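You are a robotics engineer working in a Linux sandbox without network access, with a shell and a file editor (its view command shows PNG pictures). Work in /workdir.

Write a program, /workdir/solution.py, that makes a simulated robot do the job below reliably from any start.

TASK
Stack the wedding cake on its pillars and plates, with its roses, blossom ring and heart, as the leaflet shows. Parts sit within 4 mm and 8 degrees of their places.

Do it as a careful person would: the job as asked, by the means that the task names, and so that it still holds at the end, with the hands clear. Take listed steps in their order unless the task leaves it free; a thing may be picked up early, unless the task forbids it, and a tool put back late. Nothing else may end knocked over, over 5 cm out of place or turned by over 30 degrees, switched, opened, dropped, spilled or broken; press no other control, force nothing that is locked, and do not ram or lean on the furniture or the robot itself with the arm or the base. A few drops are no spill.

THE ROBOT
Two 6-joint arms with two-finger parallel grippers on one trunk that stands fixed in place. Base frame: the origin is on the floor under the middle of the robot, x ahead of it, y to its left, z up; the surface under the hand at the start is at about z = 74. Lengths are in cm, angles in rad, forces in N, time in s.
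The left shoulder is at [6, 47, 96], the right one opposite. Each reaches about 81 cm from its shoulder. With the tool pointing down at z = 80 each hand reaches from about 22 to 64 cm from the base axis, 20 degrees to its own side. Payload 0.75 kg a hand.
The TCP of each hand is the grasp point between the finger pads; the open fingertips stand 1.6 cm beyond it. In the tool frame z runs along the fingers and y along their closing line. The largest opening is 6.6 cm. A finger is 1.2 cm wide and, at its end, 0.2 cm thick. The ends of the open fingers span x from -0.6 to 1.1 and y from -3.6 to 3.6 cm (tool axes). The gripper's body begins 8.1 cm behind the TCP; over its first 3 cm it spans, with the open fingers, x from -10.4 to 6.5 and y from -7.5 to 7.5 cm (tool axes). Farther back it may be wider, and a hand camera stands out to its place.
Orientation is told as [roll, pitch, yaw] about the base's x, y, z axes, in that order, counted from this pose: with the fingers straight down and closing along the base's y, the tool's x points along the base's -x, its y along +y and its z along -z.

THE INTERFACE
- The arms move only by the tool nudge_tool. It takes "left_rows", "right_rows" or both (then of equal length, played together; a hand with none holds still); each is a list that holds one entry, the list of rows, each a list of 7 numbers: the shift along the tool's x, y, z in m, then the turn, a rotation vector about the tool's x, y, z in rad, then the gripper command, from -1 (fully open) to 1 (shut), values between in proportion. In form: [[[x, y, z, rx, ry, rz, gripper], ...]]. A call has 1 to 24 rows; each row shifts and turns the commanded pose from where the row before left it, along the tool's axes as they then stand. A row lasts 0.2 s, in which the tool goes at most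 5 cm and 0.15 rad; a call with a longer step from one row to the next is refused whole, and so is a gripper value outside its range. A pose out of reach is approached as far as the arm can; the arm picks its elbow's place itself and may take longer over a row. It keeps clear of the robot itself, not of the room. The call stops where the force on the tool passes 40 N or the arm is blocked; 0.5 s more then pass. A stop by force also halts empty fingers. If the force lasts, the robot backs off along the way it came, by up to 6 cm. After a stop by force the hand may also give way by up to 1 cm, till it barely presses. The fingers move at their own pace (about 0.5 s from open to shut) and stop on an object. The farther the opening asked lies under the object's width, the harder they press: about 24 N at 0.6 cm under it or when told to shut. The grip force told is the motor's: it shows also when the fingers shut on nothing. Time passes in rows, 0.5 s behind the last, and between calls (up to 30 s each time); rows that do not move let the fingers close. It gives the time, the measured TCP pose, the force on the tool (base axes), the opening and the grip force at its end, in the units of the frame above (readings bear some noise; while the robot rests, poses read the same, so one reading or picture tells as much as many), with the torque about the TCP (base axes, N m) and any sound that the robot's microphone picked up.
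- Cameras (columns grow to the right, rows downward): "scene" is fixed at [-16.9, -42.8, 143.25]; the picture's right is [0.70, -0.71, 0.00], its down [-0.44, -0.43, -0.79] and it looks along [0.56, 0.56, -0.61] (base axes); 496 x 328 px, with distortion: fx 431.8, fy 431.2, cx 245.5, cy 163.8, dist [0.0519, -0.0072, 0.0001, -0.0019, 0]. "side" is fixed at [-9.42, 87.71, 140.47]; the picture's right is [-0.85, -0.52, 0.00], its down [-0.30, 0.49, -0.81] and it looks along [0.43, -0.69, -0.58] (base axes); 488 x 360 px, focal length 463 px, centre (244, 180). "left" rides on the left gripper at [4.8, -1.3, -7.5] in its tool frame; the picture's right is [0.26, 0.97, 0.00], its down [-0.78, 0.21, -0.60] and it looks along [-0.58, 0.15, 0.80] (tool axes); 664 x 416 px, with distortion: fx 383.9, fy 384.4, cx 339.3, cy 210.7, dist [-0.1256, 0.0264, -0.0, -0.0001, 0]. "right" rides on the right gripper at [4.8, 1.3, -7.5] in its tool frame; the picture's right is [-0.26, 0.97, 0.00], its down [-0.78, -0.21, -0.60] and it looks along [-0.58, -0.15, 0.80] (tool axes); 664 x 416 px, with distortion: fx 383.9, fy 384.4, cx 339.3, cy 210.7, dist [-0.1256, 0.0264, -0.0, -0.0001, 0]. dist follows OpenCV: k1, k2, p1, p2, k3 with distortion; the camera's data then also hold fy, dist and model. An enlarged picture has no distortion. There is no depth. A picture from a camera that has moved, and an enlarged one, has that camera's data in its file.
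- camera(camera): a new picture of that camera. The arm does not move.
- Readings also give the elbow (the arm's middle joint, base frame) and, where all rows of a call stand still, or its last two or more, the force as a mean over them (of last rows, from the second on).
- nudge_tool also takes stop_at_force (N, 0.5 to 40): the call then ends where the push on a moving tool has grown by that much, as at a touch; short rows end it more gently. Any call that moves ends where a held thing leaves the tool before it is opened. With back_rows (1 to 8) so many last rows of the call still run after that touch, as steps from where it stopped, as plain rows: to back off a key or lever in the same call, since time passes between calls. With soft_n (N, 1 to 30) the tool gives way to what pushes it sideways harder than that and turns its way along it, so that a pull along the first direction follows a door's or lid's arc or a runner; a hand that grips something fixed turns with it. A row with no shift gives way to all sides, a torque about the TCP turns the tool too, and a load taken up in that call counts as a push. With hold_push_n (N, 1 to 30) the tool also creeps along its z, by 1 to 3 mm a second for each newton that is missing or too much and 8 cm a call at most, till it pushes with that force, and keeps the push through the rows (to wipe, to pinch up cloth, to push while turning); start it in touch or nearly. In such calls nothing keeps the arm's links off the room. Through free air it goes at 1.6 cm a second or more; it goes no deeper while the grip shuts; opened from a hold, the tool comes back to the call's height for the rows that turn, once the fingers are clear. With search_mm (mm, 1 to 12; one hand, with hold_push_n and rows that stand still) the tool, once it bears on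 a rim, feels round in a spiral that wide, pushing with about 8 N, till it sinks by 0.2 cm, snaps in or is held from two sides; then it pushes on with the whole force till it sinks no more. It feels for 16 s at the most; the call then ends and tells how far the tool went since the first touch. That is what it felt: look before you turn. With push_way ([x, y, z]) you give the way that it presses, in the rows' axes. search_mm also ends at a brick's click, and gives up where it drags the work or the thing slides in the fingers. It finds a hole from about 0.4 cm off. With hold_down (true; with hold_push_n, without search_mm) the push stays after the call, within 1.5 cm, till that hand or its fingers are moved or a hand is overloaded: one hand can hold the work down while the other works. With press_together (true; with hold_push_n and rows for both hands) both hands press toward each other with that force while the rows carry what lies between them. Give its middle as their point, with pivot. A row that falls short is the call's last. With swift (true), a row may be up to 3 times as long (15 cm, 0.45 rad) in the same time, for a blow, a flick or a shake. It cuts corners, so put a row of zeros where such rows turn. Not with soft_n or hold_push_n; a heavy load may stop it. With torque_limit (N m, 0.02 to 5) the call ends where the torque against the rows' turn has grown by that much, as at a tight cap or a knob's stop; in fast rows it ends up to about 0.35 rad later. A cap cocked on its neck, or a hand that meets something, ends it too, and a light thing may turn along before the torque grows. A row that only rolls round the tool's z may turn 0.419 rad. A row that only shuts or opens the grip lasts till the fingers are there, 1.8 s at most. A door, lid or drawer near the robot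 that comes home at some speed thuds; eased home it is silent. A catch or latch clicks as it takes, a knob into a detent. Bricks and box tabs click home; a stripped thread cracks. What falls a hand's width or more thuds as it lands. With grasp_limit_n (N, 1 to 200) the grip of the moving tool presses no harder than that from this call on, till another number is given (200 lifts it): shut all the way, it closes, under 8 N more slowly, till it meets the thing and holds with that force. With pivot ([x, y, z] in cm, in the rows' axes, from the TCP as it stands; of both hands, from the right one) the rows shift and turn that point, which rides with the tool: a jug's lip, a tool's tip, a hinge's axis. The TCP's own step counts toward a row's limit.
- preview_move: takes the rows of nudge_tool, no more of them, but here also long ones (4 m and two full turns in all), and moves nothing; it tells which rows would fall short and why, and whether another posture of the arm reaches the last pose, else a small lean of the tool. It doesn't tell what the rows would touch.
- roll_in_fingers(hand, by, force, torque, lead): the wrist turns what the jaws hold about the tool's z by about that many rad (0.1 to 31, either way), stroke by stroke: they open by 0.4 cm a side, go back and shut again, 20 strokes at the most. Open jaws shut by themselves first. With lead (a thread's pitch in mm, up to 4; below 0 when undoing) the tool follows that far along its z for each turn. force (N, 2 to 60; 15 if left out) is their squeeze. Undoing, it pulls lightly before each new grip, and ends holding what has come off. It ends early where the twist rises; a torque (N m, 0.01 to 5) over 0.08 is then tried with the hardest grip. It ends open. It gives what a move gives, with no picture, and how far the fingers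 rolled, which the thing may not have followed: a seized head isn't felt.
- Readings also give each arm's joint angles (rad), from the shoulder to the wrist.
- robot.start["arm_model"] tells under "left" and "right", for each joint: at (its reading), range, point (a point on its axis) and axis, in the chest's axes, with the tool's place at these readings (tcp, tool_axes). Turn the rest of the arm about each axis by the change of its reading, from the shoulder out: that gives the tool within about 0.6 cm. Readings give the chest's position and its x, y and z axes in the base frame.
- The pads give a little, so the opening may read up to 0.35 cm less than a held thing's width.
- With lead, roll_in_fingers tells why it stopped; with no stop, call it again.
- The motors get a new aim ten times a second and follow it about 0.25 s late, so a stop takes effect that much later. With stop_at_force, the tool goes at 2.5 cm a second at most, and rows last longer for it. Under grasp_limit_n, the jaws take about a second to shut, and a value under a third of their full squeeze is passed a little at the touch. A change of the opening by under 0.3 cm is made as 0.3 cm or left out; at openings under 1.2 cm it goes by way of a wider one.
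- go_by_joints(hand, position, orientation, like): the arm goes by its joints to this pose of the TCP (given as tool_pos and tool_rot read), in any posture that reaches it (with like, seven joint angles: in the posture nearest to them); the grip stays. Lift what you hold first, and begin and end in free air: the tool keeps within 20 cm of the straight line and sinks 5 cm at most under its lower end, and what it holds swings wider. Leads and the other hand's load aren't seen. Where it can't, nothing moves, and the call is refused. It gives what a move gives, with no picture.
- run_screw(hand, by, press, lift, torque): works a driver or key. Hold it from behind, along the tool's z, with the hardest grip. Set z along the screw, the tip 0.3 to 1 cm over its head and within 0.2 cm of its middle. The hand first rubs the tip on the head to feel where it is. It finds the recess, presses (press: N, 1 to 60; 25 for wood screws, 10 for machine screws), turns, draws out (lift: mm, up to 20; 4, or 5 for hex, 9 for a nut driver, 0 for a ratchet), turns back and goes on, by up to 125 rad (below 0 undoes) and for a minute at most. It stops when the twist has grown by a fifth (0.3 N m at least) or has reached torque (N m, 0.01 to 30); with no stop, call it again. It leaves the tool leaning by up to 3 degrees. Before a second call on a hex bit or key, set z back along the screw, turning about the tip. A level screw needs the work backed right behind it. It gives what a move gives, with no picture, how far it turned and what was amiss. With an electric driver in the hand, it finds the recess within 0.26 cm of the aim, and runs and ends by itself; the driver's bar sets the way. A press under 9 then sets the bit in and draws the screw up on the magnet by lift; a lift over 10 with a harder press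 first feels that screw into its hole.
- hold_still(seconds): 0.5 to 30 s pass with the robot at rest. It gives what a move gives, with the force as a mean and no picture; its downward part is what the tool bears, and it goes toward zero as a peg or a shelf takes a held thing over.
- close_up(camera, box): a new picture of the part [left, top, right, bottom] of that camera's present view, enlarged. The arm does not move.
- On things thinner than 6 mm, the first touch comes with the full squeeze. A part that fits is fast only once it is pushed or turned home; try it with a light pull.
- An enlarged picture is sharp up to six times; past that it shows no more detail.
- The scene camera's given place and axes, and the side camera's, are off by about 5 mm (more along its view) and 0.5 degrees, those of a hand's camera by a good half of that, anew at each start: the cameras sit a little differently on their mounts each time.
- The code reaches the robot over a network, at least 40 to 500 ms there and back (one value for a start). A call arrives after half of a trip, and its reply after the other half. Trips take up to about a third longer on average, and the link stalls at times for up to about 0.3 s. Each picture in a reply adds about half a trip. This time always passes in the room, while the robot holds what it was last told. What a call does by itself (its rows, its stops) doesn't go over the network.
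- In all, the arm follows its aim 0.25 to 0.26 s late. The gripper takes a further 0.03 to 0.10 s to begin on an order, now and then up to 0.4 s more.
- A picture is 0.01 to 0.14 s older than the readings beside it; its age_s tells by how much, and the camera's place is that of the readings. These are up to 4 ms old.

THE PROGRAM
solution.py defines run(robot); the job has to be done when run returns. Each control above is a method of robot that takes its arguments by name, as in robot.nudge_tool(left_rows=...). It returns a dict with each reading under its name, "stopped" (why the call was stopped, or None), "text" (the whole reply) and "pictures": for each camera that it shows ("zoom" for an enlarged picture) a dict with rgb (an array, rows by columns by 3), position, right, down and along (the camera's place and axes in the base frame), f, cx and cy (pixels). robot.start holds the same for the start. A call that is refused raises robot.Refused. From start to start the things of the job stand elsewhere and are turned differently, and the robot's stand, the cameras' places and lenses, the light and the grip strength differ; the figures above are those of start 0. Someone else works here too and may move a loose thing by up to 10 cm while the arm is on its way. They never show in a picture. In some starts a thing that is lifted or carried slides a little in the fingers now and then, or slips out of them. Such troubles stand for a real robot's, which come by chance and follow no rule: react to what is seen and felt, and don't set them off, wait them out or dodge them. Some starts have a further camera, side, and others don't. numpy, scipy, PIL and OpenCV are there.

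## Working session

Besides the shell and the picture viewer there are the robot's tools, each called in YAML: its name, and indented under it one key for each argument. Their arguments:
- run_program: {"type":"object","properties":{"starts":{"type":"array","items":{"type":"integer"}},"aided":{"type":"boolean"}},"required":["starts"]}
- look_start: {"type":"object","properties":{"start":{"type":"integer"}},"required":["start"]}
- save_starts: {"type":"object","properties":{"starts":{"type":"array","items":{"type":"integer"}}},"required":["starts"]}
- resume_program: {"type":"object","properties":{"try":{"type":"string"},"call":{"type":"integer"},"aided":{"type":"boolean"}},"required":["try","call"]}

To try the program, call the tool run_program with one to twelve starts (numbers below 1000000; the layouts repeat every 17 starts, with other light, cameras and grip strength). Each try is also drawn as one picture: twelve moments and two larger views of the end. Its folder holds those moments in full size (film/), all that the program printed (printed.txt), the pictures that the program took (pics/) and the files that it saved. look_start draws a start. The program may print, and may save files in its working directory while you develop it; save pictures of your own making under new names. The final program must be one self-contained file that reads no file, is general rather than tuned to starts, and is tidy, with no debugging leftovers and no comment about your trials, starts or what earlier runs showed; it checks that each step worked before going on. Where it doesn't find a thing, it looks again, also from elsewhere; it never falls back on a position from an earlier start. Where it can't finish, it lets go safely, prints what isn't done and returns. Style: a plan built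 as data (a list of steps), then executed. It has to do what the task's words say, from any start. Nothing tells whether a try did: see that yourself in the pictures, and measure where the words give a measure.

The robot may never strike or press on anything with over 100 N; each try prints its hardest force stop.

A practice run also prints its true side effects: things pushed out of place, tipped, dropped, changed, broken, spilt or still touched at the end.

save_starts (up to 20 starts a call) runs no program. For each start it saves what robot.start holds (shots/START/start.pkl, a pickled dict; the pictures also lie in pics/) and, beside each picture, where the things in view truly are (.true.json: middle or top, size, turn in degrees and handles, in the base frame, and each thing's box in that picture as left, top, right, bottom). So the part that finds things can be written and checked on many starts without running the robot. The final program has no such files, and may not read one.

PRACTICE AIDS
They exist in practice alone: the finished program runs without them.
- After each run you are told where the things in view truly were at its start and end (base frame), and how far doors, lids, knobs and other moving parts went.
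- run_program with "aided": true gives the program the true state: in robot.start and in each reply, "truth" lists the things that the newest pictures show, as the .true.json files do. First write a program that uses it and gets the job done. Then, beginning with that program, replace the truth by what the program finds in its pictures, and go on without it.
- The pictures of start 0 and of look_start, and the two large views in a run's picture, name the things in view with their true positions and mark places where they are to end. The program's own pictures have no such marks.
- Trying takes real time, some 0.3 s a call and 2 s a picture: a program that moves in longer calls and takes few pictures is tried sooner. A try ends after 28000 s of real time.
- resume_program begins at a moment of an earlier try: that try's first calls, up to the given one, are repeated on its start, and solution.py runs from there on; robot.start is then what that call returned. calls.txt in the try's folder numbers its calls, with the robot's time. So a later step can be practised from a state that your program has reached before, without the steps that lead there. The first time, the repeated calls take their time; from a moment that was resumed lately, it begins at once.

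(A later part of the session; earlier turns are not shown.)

View /workdir/runs/019_start3/film.png

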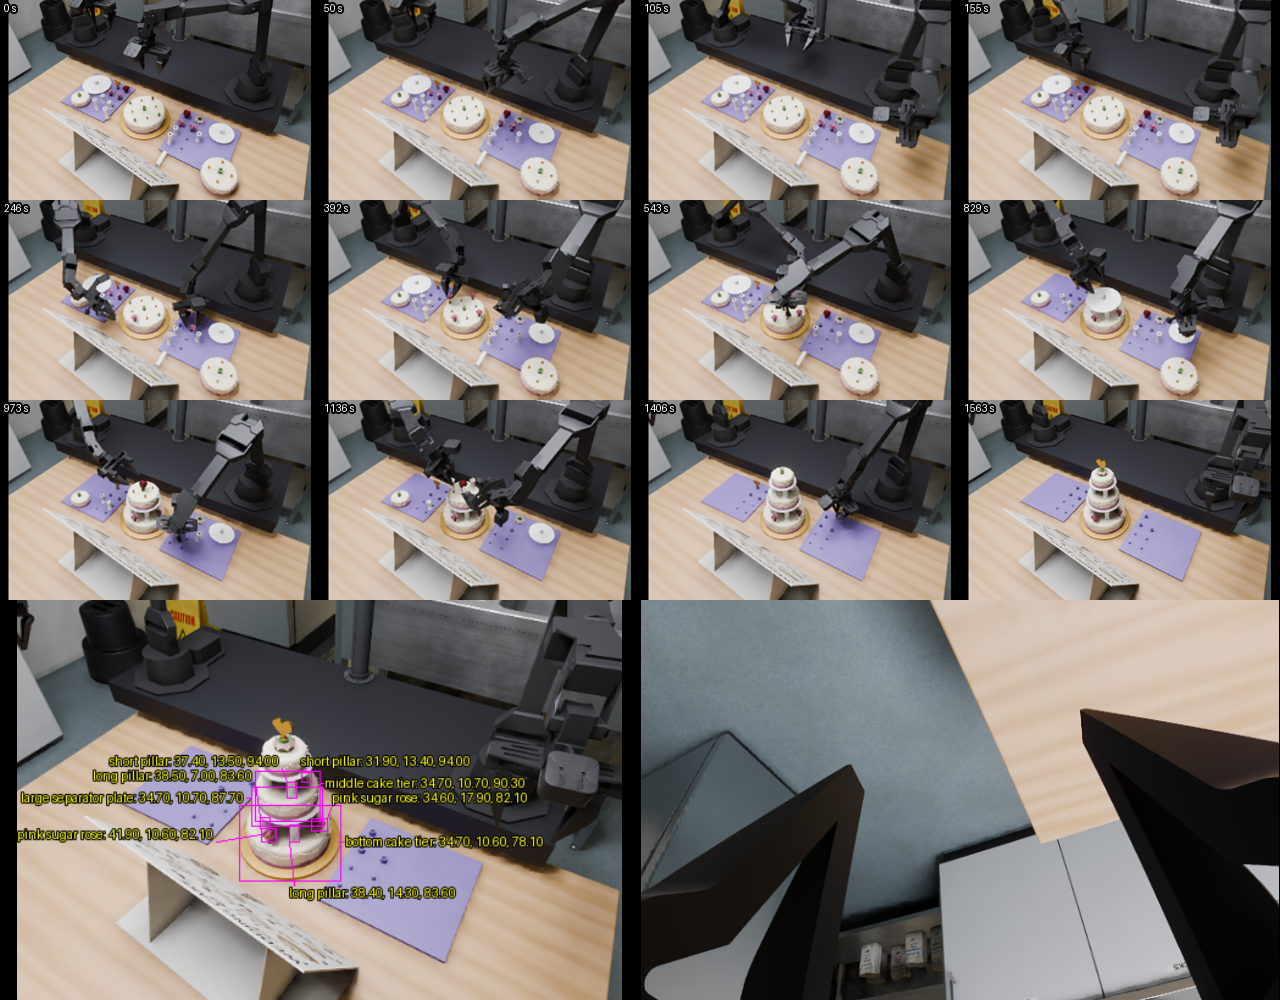

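```bash
cd /workdir; f(){ grep -v "fit#" runs/019_start$1/notes.txt | awk -v a=$2 -v b=$3 '$1>=a && $1<=b' | cut -c1-175; }; echo 4; f 4 365 430 | grep -v "glide\|settle"; echo 7; f 7 105 200 | grep -v "glide\|settle\|observe"; f 7 715 900 | grep -v "settle" | head -60; grep -h "CHECK" runs/019_start1/notes.txt | tail -3; grep -c JAM runs/019_start*/notes.txt;  grep -c "NOT LINED" runs/019_start*/notes.txt
```

```text
4
368   CHECK True 0.77 [ 0.46 -0.26 -0.58 -0.11  0.16  0.01]
369 PICK middle left [38.57 48.04 74.84] lean 0 tilt 15  spot 0 gap 1.6
378   shut 1.51
381 STOP stopped in row 9 (left hand): the held thing left the tool; the commanded pose is now the measured one None t: 888.2
382 TROUBLE a part (middle) is not where it should be [36.48 36.61 88.92] held ['execute', 'advance', 'place', 'bring', 'travel', 'follow', 'send']
403 FOUND [('heart', array([ 23.62, -11.15,  74.93]), 0), ('middle', array([36.8 , 40.02, 74.86]), 0)] missing []
403 PICK middle left [36.8  40.02 74.86] lean 0 tilt 15  spot 0 gap 1.6
411   shut 1.38
421   regain 0.72 slid [ 0.08  0.05 -0.4 ] [-0.17 -0.29  0.04]
427    observe 0.72 [ 0.02 -0.53 29.85  0.05  0.14  0.35]
430    observe 0.74 [ 0.59 -2.03 19.08 -0.32  0.05  0.28]
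7
121   CHECK True 0.50 [ 0.13 -0.02 -0.12  0.32 -0.88 -0.  ]
122 PICK pink right [ 30.42 -16.43  74.84] lean 0 tilt 30  spot 3 gap 1.6
126 TROUBLE a part (pink) is not where it should be [ 30.42 -16.43  74.84]  ['execute', 'advance', 'pick']
147 FOUND [('pink', array([35.74, 31.19, 74.88]), 1), ('pink', array([ 30.49, -16.43,  74.7 ]), 0)] missing []
147 PICK pink left [35.74 31.19 74.88] lean 1 tilt 30  spot 1 gap 1.6
150 TROUBLE a part (pink) is not where it should be [35.74 31.19 74.88]  ['execute', 'advance', 'pick']
170 FOUND [('pink', array([ 30.49, -16.43,  74.7 ]), 0), ('pink', array([35.79, 31.14, 74.82]), 0)] missing []
170 PICK pink right [ 30.49 -16.43  74.7 ] lean 0 tilt 30  spot 3 gap 1.6
178   shut 2.61
186   regain 0.65 slid [ 0.69 -0.14 -3.24] [-0.16  0.27  2.46]
194   regain 0.44 slid [0.   0.46 0.4 ] [-0.94  0.1   0.83]
198   CHECK True 0.38 [ 0.34  0.26 -0.11  0.47  0.41  0.  ]
198 PICK pink right [40.43 -9.13 74.77] lean 0 tilt 15  spot 2 gap 1.6
715    observe 0.69 [ 0.03 -0.51 31.21  0.03  0.23  0.61]
716      glide [-0.18  0.03  3.04  0.41 -0.08  0.01]
718    observe 0.64 [-0.13 -0.23 12.   -0.42  0.42  0.9 ]
719      glide [-0.02  0.14 -0.02 -0.3   0.08  0.13]
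721    observe 0.64 [-1.02  0.39  1.02  0.35  0.48  0.91]
723      glide [ 1.04 -0.58  0.   -0.2   0.05 -0.09]
725   CHECK True 0.70 [-0.55  0.41  0.05  1.38  0.73  0.17]
726 PICK ring left [23.56 27.38 74.83] lean 2 tilt 0  spot 0 gap 1.6
730      glide [ 0.08  0.79  0.55  0.11  0.15 -0.25]
732      glide [-0.4   1.01 -1.2   0.44  0.14 -0.15]
733   shut 3.8
734      glide [-0.15  0.61 -0.13  0.22 -0.16  0.12]
745   regain 0.63 slid [-0.05  0.15 -0.5 ] [-0.4   0.49 -1.12]
750    observe 0.65 [-0.64 -0.05 22.96  0.71  0.06  0.  ]
751      glide [-0.14  0.31 -7.49  0.78  0.44 -0.03]
753    observe 0.67 [-0.42 -0.73 17.76 -0.96 -1.   -0.  ]
754      glide [-0.43  0.66 -0.21  0.11  0.1  -0.  ]
754   JAM
764   regain 0.63 slid [ 0.38 -0.12 -0.73] [-0.29 -0.2   0.24]
767    observe 0.66 [ 0.41  0.63 24.97  0.77  0.3  -0.  ]
768      glide [ 0.55 -0.39 -7.41  0.77  0.55  0.09]
770    observe 0.66 [ 0.45  1.79 17.85  0.5  -1.06  0.  ]
771      glide [ 0.46 -0.63  0.79  0.06  0.11  0.  ]
771   JAM
781   regain 0.66 slid [ 0.13  0.07 -0.16] [-0.32  0.1  -0.2 ]
784    observe 0.73 [-0.28 -0.09 25.6   0.23  0.89  0.  ]
785      glide [ 0.46 -0.88 -8.14  0.83  0.56 -0.09]
787    observe 0.68 [-0.55  1.28 18.32  0.49 -0.58  0.  ]
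788      glide [ 0.54 -0.13  1.22  0.11  0.11  0.01]
788   JAM
798   regain 0.66 slid [ 0.22 -0.1  -0.41] [-0.26  0.28 -1.22]
801    observe 0.69 [ 0.18  0.94 24.77  1.06 -1.06  0.  ]
802      glide [ 0.47 -0.58 -8.9   0.77  0.56 -0.11]
804    observe 0.70 [-0.27  2.36 18.97 -0.24 -1.13 -0.  ]
805      glide [0.23 0.06 0.87 0.11 0.05 0.06]
805   JAM
805 TROUBLE a part of the blossom ring would not go into its seat ['execute', 'advance', 'place']
805 SET DOWN
808      glide [ 1.02  0.4  -1.16  0.26  0.42 -0.49]
810      glide [-0.06  1.51  0.06  0.34  0.46 -0.1 ]
812      glide [ 0.2  -2.2   0.81  0.06  0.04 -0.01]
812 TROUBLE a part (ring) is not where it should be [26.   28.93 74.99]  ['execute', 'recover', 'set_down']
833 FOUND [('pink', array([33.93, 12.33, 80.55]), 1), ('ring', array([25.65, 29.05, 74.8 ]), 4)] missing []
833 PICK ring left [25.65 29.05 74.8 ] lean 4 tilt 0  spot 0 gap 1.6
838      glide [ 0.32  0.57  1.06 -0.49  0.05  0.12]
841      glide [-1.84  0.17 -0.75 -0.05  0.33 -0.11]
842   shut 3.7
843      glide [-0.48 -0.42  0.27  0.    0.22  0.07]
852   regain 0.64 slid [-0.16  0.4   0.04] [-1.24  0.22 -0.73]
856    observe 0.64 [ 1.06  0.85 23.41  0.72 -2.42  0.  ]
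860    observe 0.65 [-0.49 -0.11 23.3   0.69 -0.69  0.  ]
861      glide [ 0.17 -0.38 -6.46  0.58  0.39 -0.15]
863    observe 0.68 [ 0.57 -2.51 17.76 -1.63  1.01 -0.  ]
864      glide [ 0.15 -0.14 -0.02  0.12  0.1   0.06]
864   JAM
874   regain 0.61 slid [ 0.4  -0.11 -0.7 ] [ 0.45  0.74 -1.34]
879    observe 0.66 [ 1.76  0.14 23.74  0.19  0.24 -0.  ]
882    observe 0.68 [ 0.1  -0.33 23.97  0.05  0.15 -0.  ]
883      glide [-0.05 -0.17 -0.68  0.11  0.    0.04]
885    observe 0.71 [ 0.71  0.95 11.04  0.05  1.69  0.  ]
632   CHECK True 0.64 [-0.44 -0.35 -0.05  0.76 -0.6  -0.22]
705   CHECK True 0.66 [-0.59  0.03 -0.87 -2.1  -0.26 -0.37]
737   CHECK True 0.53 [-0.06 -0.29  1.12  0.69 -0.72  0.  ]
runs/019_start1/notes.txt:1
runs/019_start10/notes.txt:1
runs/019_start2/notes.txt:0
runs/019_start3/notes.txt:0
runs/019_start4/notes.txt:0
runs/019_start5/notes.txt:0
runs/019_start7/notes.txt:5
runs/019_start9/notes.txt:2
runs/019_start1/notes.txt:0
runs/019_start10/notes.txt:0
runs/019_start2/notes.txt:0
runs/019_start3/notes.txt:0
runs/019_start4/notes.txt:0
runs/019_start5/notes.txt:0
runs/019_start7/notes.txt:0
runs/019_start9/notes.txt:0
```

```bash
cd /workdir; ls; wc -l src/*.py; cat src/i_grasp.py
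```

```text
G.pkl
base.py
c1.py
c2.py
c3.py
cal7.pkl
core.py
dev_exp.py
dev_job.py
dev_rec.py
dev_survey.py
dl.py
dv.py
exp7.py
f1.py
g1.py
g2.py
g3.py
g4.py
geo.py
gfit.py
held.pkl
kin.py
mk.sh
mont.py
pics
plot.py
runs
shots
solution.py
src
start0
sub.py
surv.py
survey_run.py
t1.py
t10.py
t11.py
t12.py
t13.py
t14.py
t15.py
t16.py
t17.py
t18.py
t19.py
t2.py
t20.py
t21.py
t22.py
t23.py
t24.py
t25.py
t26.py
t27.py
t28.py
t29.py
t3.py
t4.py
t5.py
t6.py
t7.py
t8.py
t9.py
view
   219 src/a_frames.py
   107 src/b_solids.py
   129 src/c_shapes.py
   342 src/d_vision.py
   217 src/e_room.py
   140 src/f_arm.py
   266 src/g_find.py
   285 src/h_bench.py
   154 src/i_grasp.py
   273 src/j_job.py
    10 src/k_run.py
  2142 total


# ---------------------------------------------------------------- the plan, and the choice of arm and grasp

@dataclass(eq=False)
class Step:
    """Parts of one kind go to these spots of their support, at this height, and sink in by this depth."""
    name: str
    kind: str
    support: str
    spots: np.ndarray
    height: float
    depth: float


MIDDLE = np.zeros((1, 2))
PLAN = [
    Step("the pink roses", "pink", "bottom", CUPS, CUP_RIM - STEM, STEM),
    Step("the lower red rose", "red", "bottom", MIDDLE, HEIGHT["bottom"] - STEM, STEM),
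    Step("the long pillars", "long", "bottom", PEGS["bottom"], ICING["bottom"], 0.94),
    Step("the large plate", "large", "bottom", MIDDLE, ICING["bottom"] + HEIGHT["long"] - PLATE_FEET, PLATE_FEET),
    Step("the middle tier", "middle", "large", MIDDLE, PLATE_FACE, HEIGHT["large"] - PLATE_FACE),
    Step("the upper red rose", "red", "middle", MIDDLE, HEIGHT["middle"] - STEM, STEM),
    Step("the short pillars", "short", "middle", PEGS["middle"], ICING["middle"], 0.94),
    Step("the small plate", "small", "middle", MIDDLE, ICING["middle"] + HEIGHT["short"] - PLATE_FEET, PLATE_FEET),
    Step("the top tier", "top", "small", MIDDLE, PLATE_FACE, HEIGHT["small"] - PLATE_FACE),
    Step("the blossom ring", "ring", "top", MIDDLE, ICING["top"], HEIGHT["top"] - ICING["top"]),
    Step("the heart", "heart", "top", MIDDLE, HEIGHT["top"] - STEM, STEM),
]

AROUND = 24
SYMMETRY = {"large": 4, "small": 4, "middle": 4, "top": 4, "heart": 2}
HOLDS = {  # the pads' height on the part, its width there, the first and every how many directions serve, a cost
    "pink": [(2.3, 2.65, 0, 1, 0)], "red": [(2.6, 3.1, 0, 1, 0)],
    "long": [(5.0, 1.8, 0, 1, 0), (3.8, 1.8, 0, 1, 0.3)], "short": [(3.4, 1.8, 0, 1, 0), (2.6, 1.8, 0, 1, 0.3)],
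    "large": [(2.2, 1.42, 0, 6, 0)], "small": [(2.2, 1.42, 0, 6, 0)],
    "middle": [(HEIGHT["middle"] - 0.85, 1.58, 0, 1, 0)], "top": [(HEIGHT["top"] - 0.85, 1.58, 0, 1, 0)],
    "ring": [(0.72, 3.76, 0, 1, 0)], "heart": [(3.3, 0.58, 0, 12, 0), (3.9, 4.2, 6, 12, 0.6), (1.35, 1.34, 0, 1, 2)]}
TILTS = np.radians([0, 15, 30, 42, 54, 66, 78, 90, 120, 150])
STABLE_LEANS = {"pink": [56, 110], "red": [56, 110], "heart": [95], "long": [0, 90], "short": [0, 90]}
STAND_OFF, HOVER = 4.0, 1.5


@dataclass
class Handling:
    """Which arm takes a part, at which tool pose in the part's frame, and to which spot."""
    arm: Arm
    part: Thing
    grasp: np.ndarray
    width: float
    gap: float
    spot: int


def grasps(kind):
    """Tool poses in a part's frame and their costs, by hold, tilt, roll and direction."""
    hold, tilt, roll, direction = np.meshgrid(range(len(HOLDS[kind])), TILTS, (0, np.pi), range(AROUND), indexing="ij")
    height, _, first, every, cost = np.moveaxis(np.array(HOLDS[kind])[hold], -1, 0)
    turn = tool_turn(direction * 2 * np.pi / AROUND, tilt, roll)
    cost = cost + 0.7 * (tilt - 0.55) ** 2 + 0.2 * roll
    serves = (direction % every == first) & ((tilt > 0) | (roll == 0))
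    return frame(height[..., None] * UP - turn @ PAD, turn), np.where(serves, cost, np.inf)


def working_costs(arm, room, tools, opening, rise, costs):
    """Adds what it costs an arm to come to these tool poses along its fingers and to rise from them."""
    stages = [tools, tools @ frame([0, 0, -STAND_OFF]), shifted(tools, rise * UP), tools @ frame([0, 0, -1.5])]
    costs = costs + np.mean([awkwardness(arm.calibration.joints(stage)) for stage in stages], 0)
    for stage in stages:
        free = np.isfinite(costs)
        if free.any():
            spare = room.clearance(arm.hand, stage[free], opening)
            costs[free] += np.where(spare > 0.04, 1.5 * ramp(spare, 0.7, 0) ** 2, np.inf)
    return costs


def hold_costs(arm, room, kind, pose, gap, rise):
    """What each grasp costs at a part's pose, with the jaws this much wider than the part."""
    tools, costs = grasps(kind)
    return np.array([working_costs(arm, room, pose @ tools[k], hold[1] + gap, rise, costs[k] / 2)
                     for k, hold in enumerate(HOLDS[kind])])


def best_turn(order, costs):
    """For each grasp, the least of the costs over so many equal turns of the part."""
    return np.tile(costs.reshape(*costs.shape[:-1], order, -1).min(-2), order)


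def same_poses(part):
    """The poses in which a part's model fills the same room, with a round part's y level."""
    if part.kind in SYMMETRY:
        poses = [part.pose]
    else:
        poses = [pointing(part.place, part.pose[:3, 2])]
    if part.kind in ("long", "short"):
        poses.append(pointing(carry(part.pose, HEIGHT[part.kind] * UP), -part.pose[:3, 2]))
    elif part.kind == "heart":
        poses.append(part.pose @ standing((0, 0, 0), np.pi))
    return [pose for pose in poses if pose[2, 2] > -0.6] or poses


def choose_handling(bench, step, parts, seats):
    """Pairs parts with seats (given by spot) so that all is easiest, and gives the pair to do first, or None.

    Without seats it gives the easiest way to pick up one of the parts.
    """
    options, order = {}, SYMMETRY.get(step.kind, AROUND)
    for arm in bench.arms.values():
        room, clear = bench.room(arm, alone=True), bench.room(arm, without=parts, alone=True)
        places = {spot: best_turn(order, hold_costs(arm, clear, step.kind, seat, 0.9, step.depth + HOVER))
                  for spot, seat in seats.items()} or {None: np.zeros(1)}
        if step.kind == "top":  # its square hole is not seen before it is lifted
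            places = {spot: costs.max(-1, keepdims=True) for spot, costs in places.items()}
        if step.kind == "heart" and seats:  # by its collar it can be moved, but not set in
            places[0][-1] = np.inf
        spare_reach = 0.03 * np.linalg.norm(bench.cake.place - SHOULDER[arm.hand]) * (len(parts) > len(seats) > 0)
        for index, part in enumerate(parts):
            graze = 0.6 * (part.kind == "heart" and lean_of(part.pose) > 1.2)  # the fingertips touch down beside it
            for pose, gap in itertools.product(same_poses(part), (1.6, 0.9)):
                picks = hold_costs(arm, room, step.kind, shifted(pose, graze * UP), gap, 3.0) + (1.6 - gap) - spare_reach
                for spot, place in places.items():
                    total = picks + place
                    best = np.unravel_index(total.argmin(), total.shape)
                    if total[best] < options.get((index, spot), [np.inf])[0]:
                        handling = Handling(arm, part, grasps(step.kind)[0][best], HOLDS[step.kind][best[0]][1], gap, spot)
                        options[index, spot] = total[best], 2 * picks[best] - total[best], handling, pose
    spots = list(seats) or [None]
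    table = [[options.get((index, spot), [50])[0] for spot in spots] for index in range(len(parts))]
    pairs = [(index, spots[column]) for index, column in zip(*linear_sum_assignment(table))]
    feasible = [options[pair] for pair in pairs if pair in options]
    if not feasible:
        return None
    *_, handling, pose = min(feasible, key=lambda option: option[1])
    handling.part.pose = pose
    return handling


def parking(bench, arm):
    """A tool pose that lays the held part on a free spot, toward the middle and as upright as it will stay; or None."""
    part, room, floor = arm.held, bench.room(arm, alone=True), floor_under(bench.things)
    spots = bench.cake.place[:2] + np.mgrid[-22:14:2.0, -46:47:2.0].reshape(2, -1).T
    around = spots[:, None] + np.vstack([circle(share * (part.shape.radius + 1), 12, share) for share in (0.2, 0.65, 1)])
    heights = floor(around[:, :24].reshape(-1, 2)).reshape(len(spots), -1)
    free = (np.ptp(heights, axis=1) < 0.1) & (heights[:, 0] < TRAY_TOP + 0.1)
    free &= room.gaps(np.dstack([around, np.tile(heights[:, :1] + 0.6, 36)])).min(1) > 0.55
    spots, order = np.c_[spots, heights[:, 0] + 0.2][free], SYMMETRY.get(part.kind, 12)
    rests = np.array([turn for spin in np.pi / 2 + np.arange(order) * 2 * np.pi / order
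                      for turn in turns(STABLE_LEANS.get(part.kind, [0]), 12, spin=spin)])
    feet = np.c_[(rests @ part.shape.centre)[:, :2], (part.shape.corners @ rests[:, 2].T).min(0)]
    poses = frame(thinned(spots, 80)[:, None] - feet, rests).reshape(-1, 4, 4)
    tools = poses @ inverse(part.pose)
    costs = awkwardness(arm.calibration.joints(tools)) + 0.03 * abs(poses[:, 1, 3]) - poses[:, 2, 2] + tools[:, 2, 2]
    best = first_fit(costs, lambda some: working_costs(arm, room, tools[some], arm.opening + 1.0, 4.0, np.zeros(len(some))))
    return None if best is None else tools[best]
```

```bash
cd /workdir; cat src/j_job.py src/k_run.py
```

```text
# ---------------------------------------------------------------- the job

FIRM_GRIP, GENTLE_GRIP = 200, 15
SETBACKS = 14


def nearest_turn(seat, pose, order):
    """The seat, turned about its axis toward the pose in steps that look the same (any turn, for a round part)."""
    yaw = yaw_of(inverse(seat) @ pose)
    return seat @ standing((0, 0, 0), yaw if order == AROUND else yaw - wrapped(yaw, 2 * np.pi / order))


class Job(Bench):
    """Carries out the steps of the plan."""

    def seat(self, step, spot, near=None):
        """A part's pose when it is in place, turned like a pose near it; a plate's lies over the pillars as they stand."""
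        support = next(thing for thing in self.stacked() if thing.kind == step.support)
        seat = standing(carry(support.pose, [*step.spots[spot], step.height]), yaw_of(support.pose))
        tops = [carry(thing.pose, HEIGHT[thing.kind] * UP) for thing in self.things
                if thing.seat and thing.kind in ("long", "short") and thing.seat[0].support == step.support]
        if step.kind in ("large", "small") and len(tops) == 4:
            seat[:2, 3] = np.mean(tops, 0)[:2]
        if step.kind == "heart":
            seat = standing(seat[:3, 3], np.pi / 2 + wrapped(yaw_of(self.cake.pose), np.pi / 2))
        return seat if near is None else nearest_turn(seat, near, SYMMETRY.get(step.kind, AROUND))

    def measure(self, views, parts=(), slide=0.0):
        """Fits these parts and what is stacked to the views; the bottom tier is the anchor."""
        loose = [thing for thing in self.stacked()[1:] if thing.kind in PLAIN_EDGES and thing not in parts]
        for thing in loose:
            thing.expect(spread([0.07, 0.07, 0.03], [0.008, 0.008, 0.02]), self.seat(*thing.seat, thing.pose))
        fit(views, [self.cake, *loose, *parts], self.things, [*loose, *parts], slide=slide)

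    def watch(self, handling, step):
        """The other hand's picture of the seat."""
        watcher, seat = handling.arm.other, self.seat(step, handling.spot)
        return self.look(watcher, carry(seat, step.depth * UP), 3.0 + SHAPES[step.kind].radius)

    def observe(self, handling, step, earlier=()):
        """Measures the held part over its seat with both cameras. Returns the views and the part's seat."""
        arm, part = handling.arm, handling.part
        arm.other.loosen(0.0)
        views = [*earlier, self.watch(handling, step), self.look(arm)]
        usual, before = part.score, part.pose
        self.measure(views, [part.expect(spread(0.1, 0.04))], slide=0.0 if earlier else 0.3)
        if part.score < 0.75 * usual:
            fitted, part.pose, views = (part.pose, part.score), before, views[-2:]
            self.regain(views, part)
            if part.score < 0.85 * usual:
                part.pose, part.score = fitted
        return views, self.seat(step, handling.spot, arm.tool() @ part.pose)

    def regain(self, views, part):
        """Finds how a part lies in the fingers, where it may have slid or swung."""
        loosely, start = spread([0.3, 0.12, 0.3], [0.04, 0.12, 0.05]), part.pose
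        self.measure(views, [part.expect(loosely)], slide=0.8)
        swings = [frame(PAD, about(1, angle)) @ frame(-PAD) @ start for angle in (0.2, -0.2, 0.45, -0.45)]
        fit_from([part.pose, *swings], views, part, self.things, loosely, slide=0.8)
        if part.kind in LARGE:
            turn_to_fit(views, part, self.things, 7)
        self.measure(views, [part.expect(loosely)], slide=0.3)

    def vantages(self, arm, step, seat):
        """Two tool poses from which the other hand sees the held part over its seat; the better one comes last."""
        watcher, hover = arm.other, shifted(seat, (step.depth + 0.5) * UP) @ inverse(arm.held.pose)
        entry = carry(seat, (step.depth + 0.25) * UP)
        points = entry + ring_at(PEGS[step.support] @ seat[:2, :2].T if step.kind in ("large", "small") else circle(0.3, 3), 0.0)
        bodies = [(thing.shape, thing.pose) for thing in self.things if not thing.holder]
        bodies += [*arm_bodies(arm.hand, hover, arm.opening), (arm.held.shape, shifted(seat, (step.depth + HOVER) * UP))]
        screens = Room(bodies)
        room = Room(bodies + [body for shift in ([0, 0, 2.5], [0, 0, -step.depth - 0.5], -STAND_OFF * hover[:3, 2])
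                              for body in arm_bodies(arm.hand, shifted(hover, shift), arm.opening + 1.6)])
        distances = np.array([14, 18, 24]) + (3 if step.kind in LARGE else 0)
        tools = gazes(watcher, entry - (step.depth > 2) * UP, distances, (6, 15, 27, 42), aims=(0.25, 0.5))
        known = np.eye(3) / 80 ** 2 + 0.3 * insight(sight_lines(arm, hover[None], points))[0]
        main, learnt = best_gaze(watcher, room, screens, tools, points, known)
        if main is None:
            raise Trouble(f"the {watcher.hand} hand has nowhere to watch from")
        if step.kind == "top":
            points = points + (HOVER - 0.4) * UP
            tools = gazes(watcher, points[0], (13, 16, 20), (-33, -25), aims=(0.25, 0.5))
        else:
            sights = unit(carry(np.r_[[main], tools], watcher.calibration.mount()[None, :3, 3])[:, 0] - entry)
            tools = tools[sights[1:] @ sights[0] < 0.9]
        second, _ = best_gaze(watcher, room, screens, tools, points, known + learnt)
        return [main] if second is None else [second, main]

    def hover_pose(self, handling, step):
        """The easiest of the tool poses that hold the part, as it lies in the fingers, over its seat."""
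        arm, order = handling.arm, SYMMETRY.get(step.kind, AROUND)
        seat = self.seat(step, handling.spot, arm.tool() @ arm.held.pose)
        tools = seat @ standing((0, 0, 0), np.arange(order) * 2 * np.pi / order) @ inverse(arm.held.pose)
        room = self.room(arm, alone=True, without=[arm.held])
        costs = working_costs(arm, room, tools, arm.opening + 0.9, step.depth + HOVER, np.zeros(order))
        if not np.isfinite(costs).any():
            raise Trouble(f"the {arm.hand} arm cannot bring the part to its place")
        hovers = shifted(tools, (step.depth + HOVER) * UP)
        efforts = abs(np.nan_to_num(arm.calibration.joints(hovers)) - arm.q).max(1)
        return hovers[(costs + 0.1 * efforts + 0.6 * efforts.clip(0, 0.3)).argmin()]

    def pick(self, handling):
        """Looks at the part from close by, takes it and lifts it."""
        arm, part = handling.arm, handling.part
        back = frame([0, 0, -STAND_OFF])
        self.open_to(arm, min(handling.width + 1.6, WIDE_OPEN))
        self.travel(arm, arm.calibration.joints(part.pose @ handling.grasp @ back))
        believed, view = part.place, self.look(arm)
        arm.slack.info = Slack().info
        level = lean_of(part.pose) < 0.03
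        part.expect(spread([0.5, 0.5, 0.05], [0.01, 0.01, 0.05]) if level else spread([0.4, 0.4, 0.1], 0.04))
        fit([view], [part], self.things, [part], slide=0.8)
        if not shows([view], part, self.things) and all(np.linalg.norm(believed - place) > 0.7 for place in self.searched):
            raise Lost(part, believed)
        if handling.gap < 1.6:
            arm.set_opening(handling.width + handling.gap)
        tool = part.pose @ handling.grasp
        arm.settle(tool @ frame([0, 0, -2.0]), PAD, tool[:3, 2], tolerance=0.12)
        arm.glide(tool, step=0.4)
        arm.set_opening(0, FIRM_GRIP if part.kind in LARGE else GENTLE_GRIP)
        if abs(arm.opening - handling.width) > 0.55 or arm.opening < 0.25:
            arm.set_opening(handling.width + handling.gap)
            arm.glide(tool @ back)
            raise Lost(part, believed)
        part.pose = inverse(arm.tool()) @ part.pose
        part.pose[1, 3] = inverse(handling.grasp)[1, 3]
        part.holder, arm.held = arm.hand, part
        arm.glide(shifted(arm.tool(), 3.0 * UP), step=0.5)

    def bring(self, handling, step):
        """Carries the held part over its seat and finds how it lies in the fingers. Returns the views of it."""
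        arm, watcher, views, sought = handling.arm, handling.arm.other, [], False
        for _ in range(5):
            hover = self.hover_pose(handling, step)
            if views and apart(arm.tool(), hover) < 3.0:
                return views
            self.travel(arm, arm.calibration.joints(hover))
            views = []
            for tool in self.vantages(arm, step, self.seat(step, handling.spot, hover @ arm.held.pose)):
                if apart(watcher.tool(), tool) > 1.5:
                    self.travel(watcher, watcher.calibration.joints(tool))
                views.append(self.watch(handling, step))
            views.append(self.look(arm))
            self.regain(views, handling.part)
            if not (sought or self.stack_shows()):
                self.find_stack(watcher)
                views, sought = [], True
        raise Trouble(f"a part for {step.name} does not keep still in the fingers")

    def line_up(self, handling, step, views):
        """Holds the part upright just over its seat, as both cameras see it. Tells whether that came about."""
        arm, part = handling.arm, handling.part
        seat = self.seat(step, handling.spot, arm.tool() @ part.pose)
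        for attempt in range(5):
            arm.settle(shifted(seat, (step.depth + 0.55) * UP) @ inverse(part.pose), part.place, -UP)
            views, seat = self.observe(handling, step, views[:1])
            miss = twist_between(seat, arm.tool() @ part.pose)
            if np.linalg.norm(miss[:2]) < 0.1 + 0.02 * attempt and np.linalg.norm(miss[3:]) < 0.04 + 0.008 * attempt:
                return True
        return False

    def lower(self, handling, step):
        """Lowers the part straight into its seat, and lifts it again if it meets a rim. Tells whether it went in."""
        arm, part = handling.arm, handling.part
        seat = self.seat(step, handling.spot)
        for height in [step.depth - 0.8] * (step.depth > 1.5) + [0.05, -0.15]:
            arm.glide(shifted(arm.tool(), (seat[2, 3] + height - carry(arm.tool(), part.place)[2]) * UP), step=0.25)
            _, seat = self.observe(handling, step)
            miss = twist_between(seat, arm.tool() @ part.pose)
            if miss[2] > step.depth - 0.3 or np.linalg.norm(miss[:2]) > 0.4 or np.linalg.norm(miss[3:]) > 0.17:
                arm.glide(shifted(arm.tool(), (step.depth + HOVER - miss[2]) * UP), step=0.4)
                return False
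            if miss[2] < 0.3:
                break
        return True

    def let_go(self, arm):
        """Opens the fingers as far as there is room for, and draws them back."""
        part, tool = arm.held, arm.tool()
        roomy = self.room(arm).clearance(arm.hand, tool[None], arm.opening + 1.8)[0] > 0.3
        part.pose, part.holder, arm.held = tool @ part.pose, None, None
        arm.set_opening(arm.opening + (1.8 if roomy else 1.0))
        arm.glide(tool @ frame([0, 0, -STAND_OFF]), step=0.5)

    def check(self, step, spot, part, views):
        """Marks a part as stacked if the views show it in its seat."""
        guesses = [self.seat(step, spot, part.pose), part.pose]
        self.measure(views, [part.expect(spread(0.15, 0.05))], slide=0.3)
        fit_from(guesses, views, part, self.things, spread(0.1, 0.05))
        if not shows(views, part, self.things):
            raise Lost(part, part.place)
        miss = twist_between(part.pose, self.seat(step, spot, part.pose))
        if np.linalg.norm(miss[:3]) < 0.36 and np.linalg.norm(miss[3:]) < 0.125:
            part.seat = step, spot

    def place(self, handling, step):
        """Brings the held part into its seat, lets go and checks it."""
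        for _ in range(4):
            if self.line_up(handling, step, self.bring(handling, step)) and self.lower(handling, step):
                self.let_go(handling.arm)
                handling.arm.other.loosen(0.0)
                return self.check(step, handling.spot, handling.part, [self.watch(handling, step), self.look(handling.arm)])
        raise Trouble(f"a part of {step.name} would not go into its seat")

    def free_spots(self, step):
        return [spot for spot in range(len(step.spots)) if all(thing.seat != (step, spot) for thing in self.things)]

    def advance(self, step):
        """Brings one more part of this step to its place; one that lies on the cake goes first."""
        parts = [thing for thing in self.things if thing.kind == step.kind and not thing.seat]
        parts = [part for part in parts if part.middle[2] > TABLE + ICING["bottom"]] or parts
        if not parts:
            raise Trouble(f"a part for {step.name} was not found")
        handling = choose_handling(self, step, parts, {spot: self.seat(step, spot) for spot in self.free_spots(step)})
        handling = handling or choose_handling(self, step, parts, {})
        if handling is None:
            raise Trouble(f"no hand can take a part for {step.name}")
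        self.open_to(handling.arm.other, WIDE_OPEN)
        self.pick(handling)
        if handling.spot is None:
            self.set_down(handling.arm)
        self.place(handling, step)

    def set_down(self, arm):
        """Lays the held part on a free spot, where it then has to be found again."""
        part, tool = arm.held, parking(self, arm)
        if tool is None:
            raise Trouble(f"the {arm.hand} hand has no room to put a part down")
        self.travel(arm, arm.calibration.joints(shifted(tool, 4 * UP)))
        arm.settle(shifted(tool, 1.5 * UP), PAD, -UP, tolerance=0.2)
        arm.glide(tool, step=0.3)
        self.let_go(arm)
        raise Lost(part, part.place)

    def recover(self, trouble):
        """Frees the hands, and looks for what is not where it was believed to be."""
        if isinstance(trouble, Lost):
            self.things = [thing for thing in self.things if thing is not trouble.part]
            self.searched.append(trouble.place)
        for arm in self.arms.values():
            if arm.held:
                self.set_down(arm)
        self.rest()
        if isinstance(trouble, Lost):
            self.look_around(trouble.place)
        if self.missing() or not isinstance(trouble, Lost):
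            self.look_everywhere()

    def execute(self, plan):
        """Does the steps in their order, each till all its parts are seen to be in place."""
        setbacks, trouble = 0, Trouble("not all parts were found") if self.missing() else None
        for step in plan:
            while self.free_spots(step):
                try:
                    if trouble:
                        self.recover(trouble)
                        trouble = None
                    self.advance(step)
                except (Trouble, self.robot.Refused, ValueError) as error:
                    setbacks, trouble = setbacks + 1, error
                    if setbacks > SETBACKS:
                        raise

    def withdraw(self):
        """Puts down what a hand still holds, and takes the hands away."""
        for arm in self.arms.values():
            with suppress(Trouble):
                if arm.held:
                    self.set_down(arm)
        with suppress(Trouble):
            self.rest()


def run(robot):
    job = Job(robot)
    try:
        job.survey()
        job.execute(PLAN)
    except (Trouble, robot.Refused, ValueError) as trouble:
        print(f"Stopped, as {trouble}. Not done:", ", ".join(step.name for step in PLAN if job.free_spots(step)))
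    job.withdraw()
```

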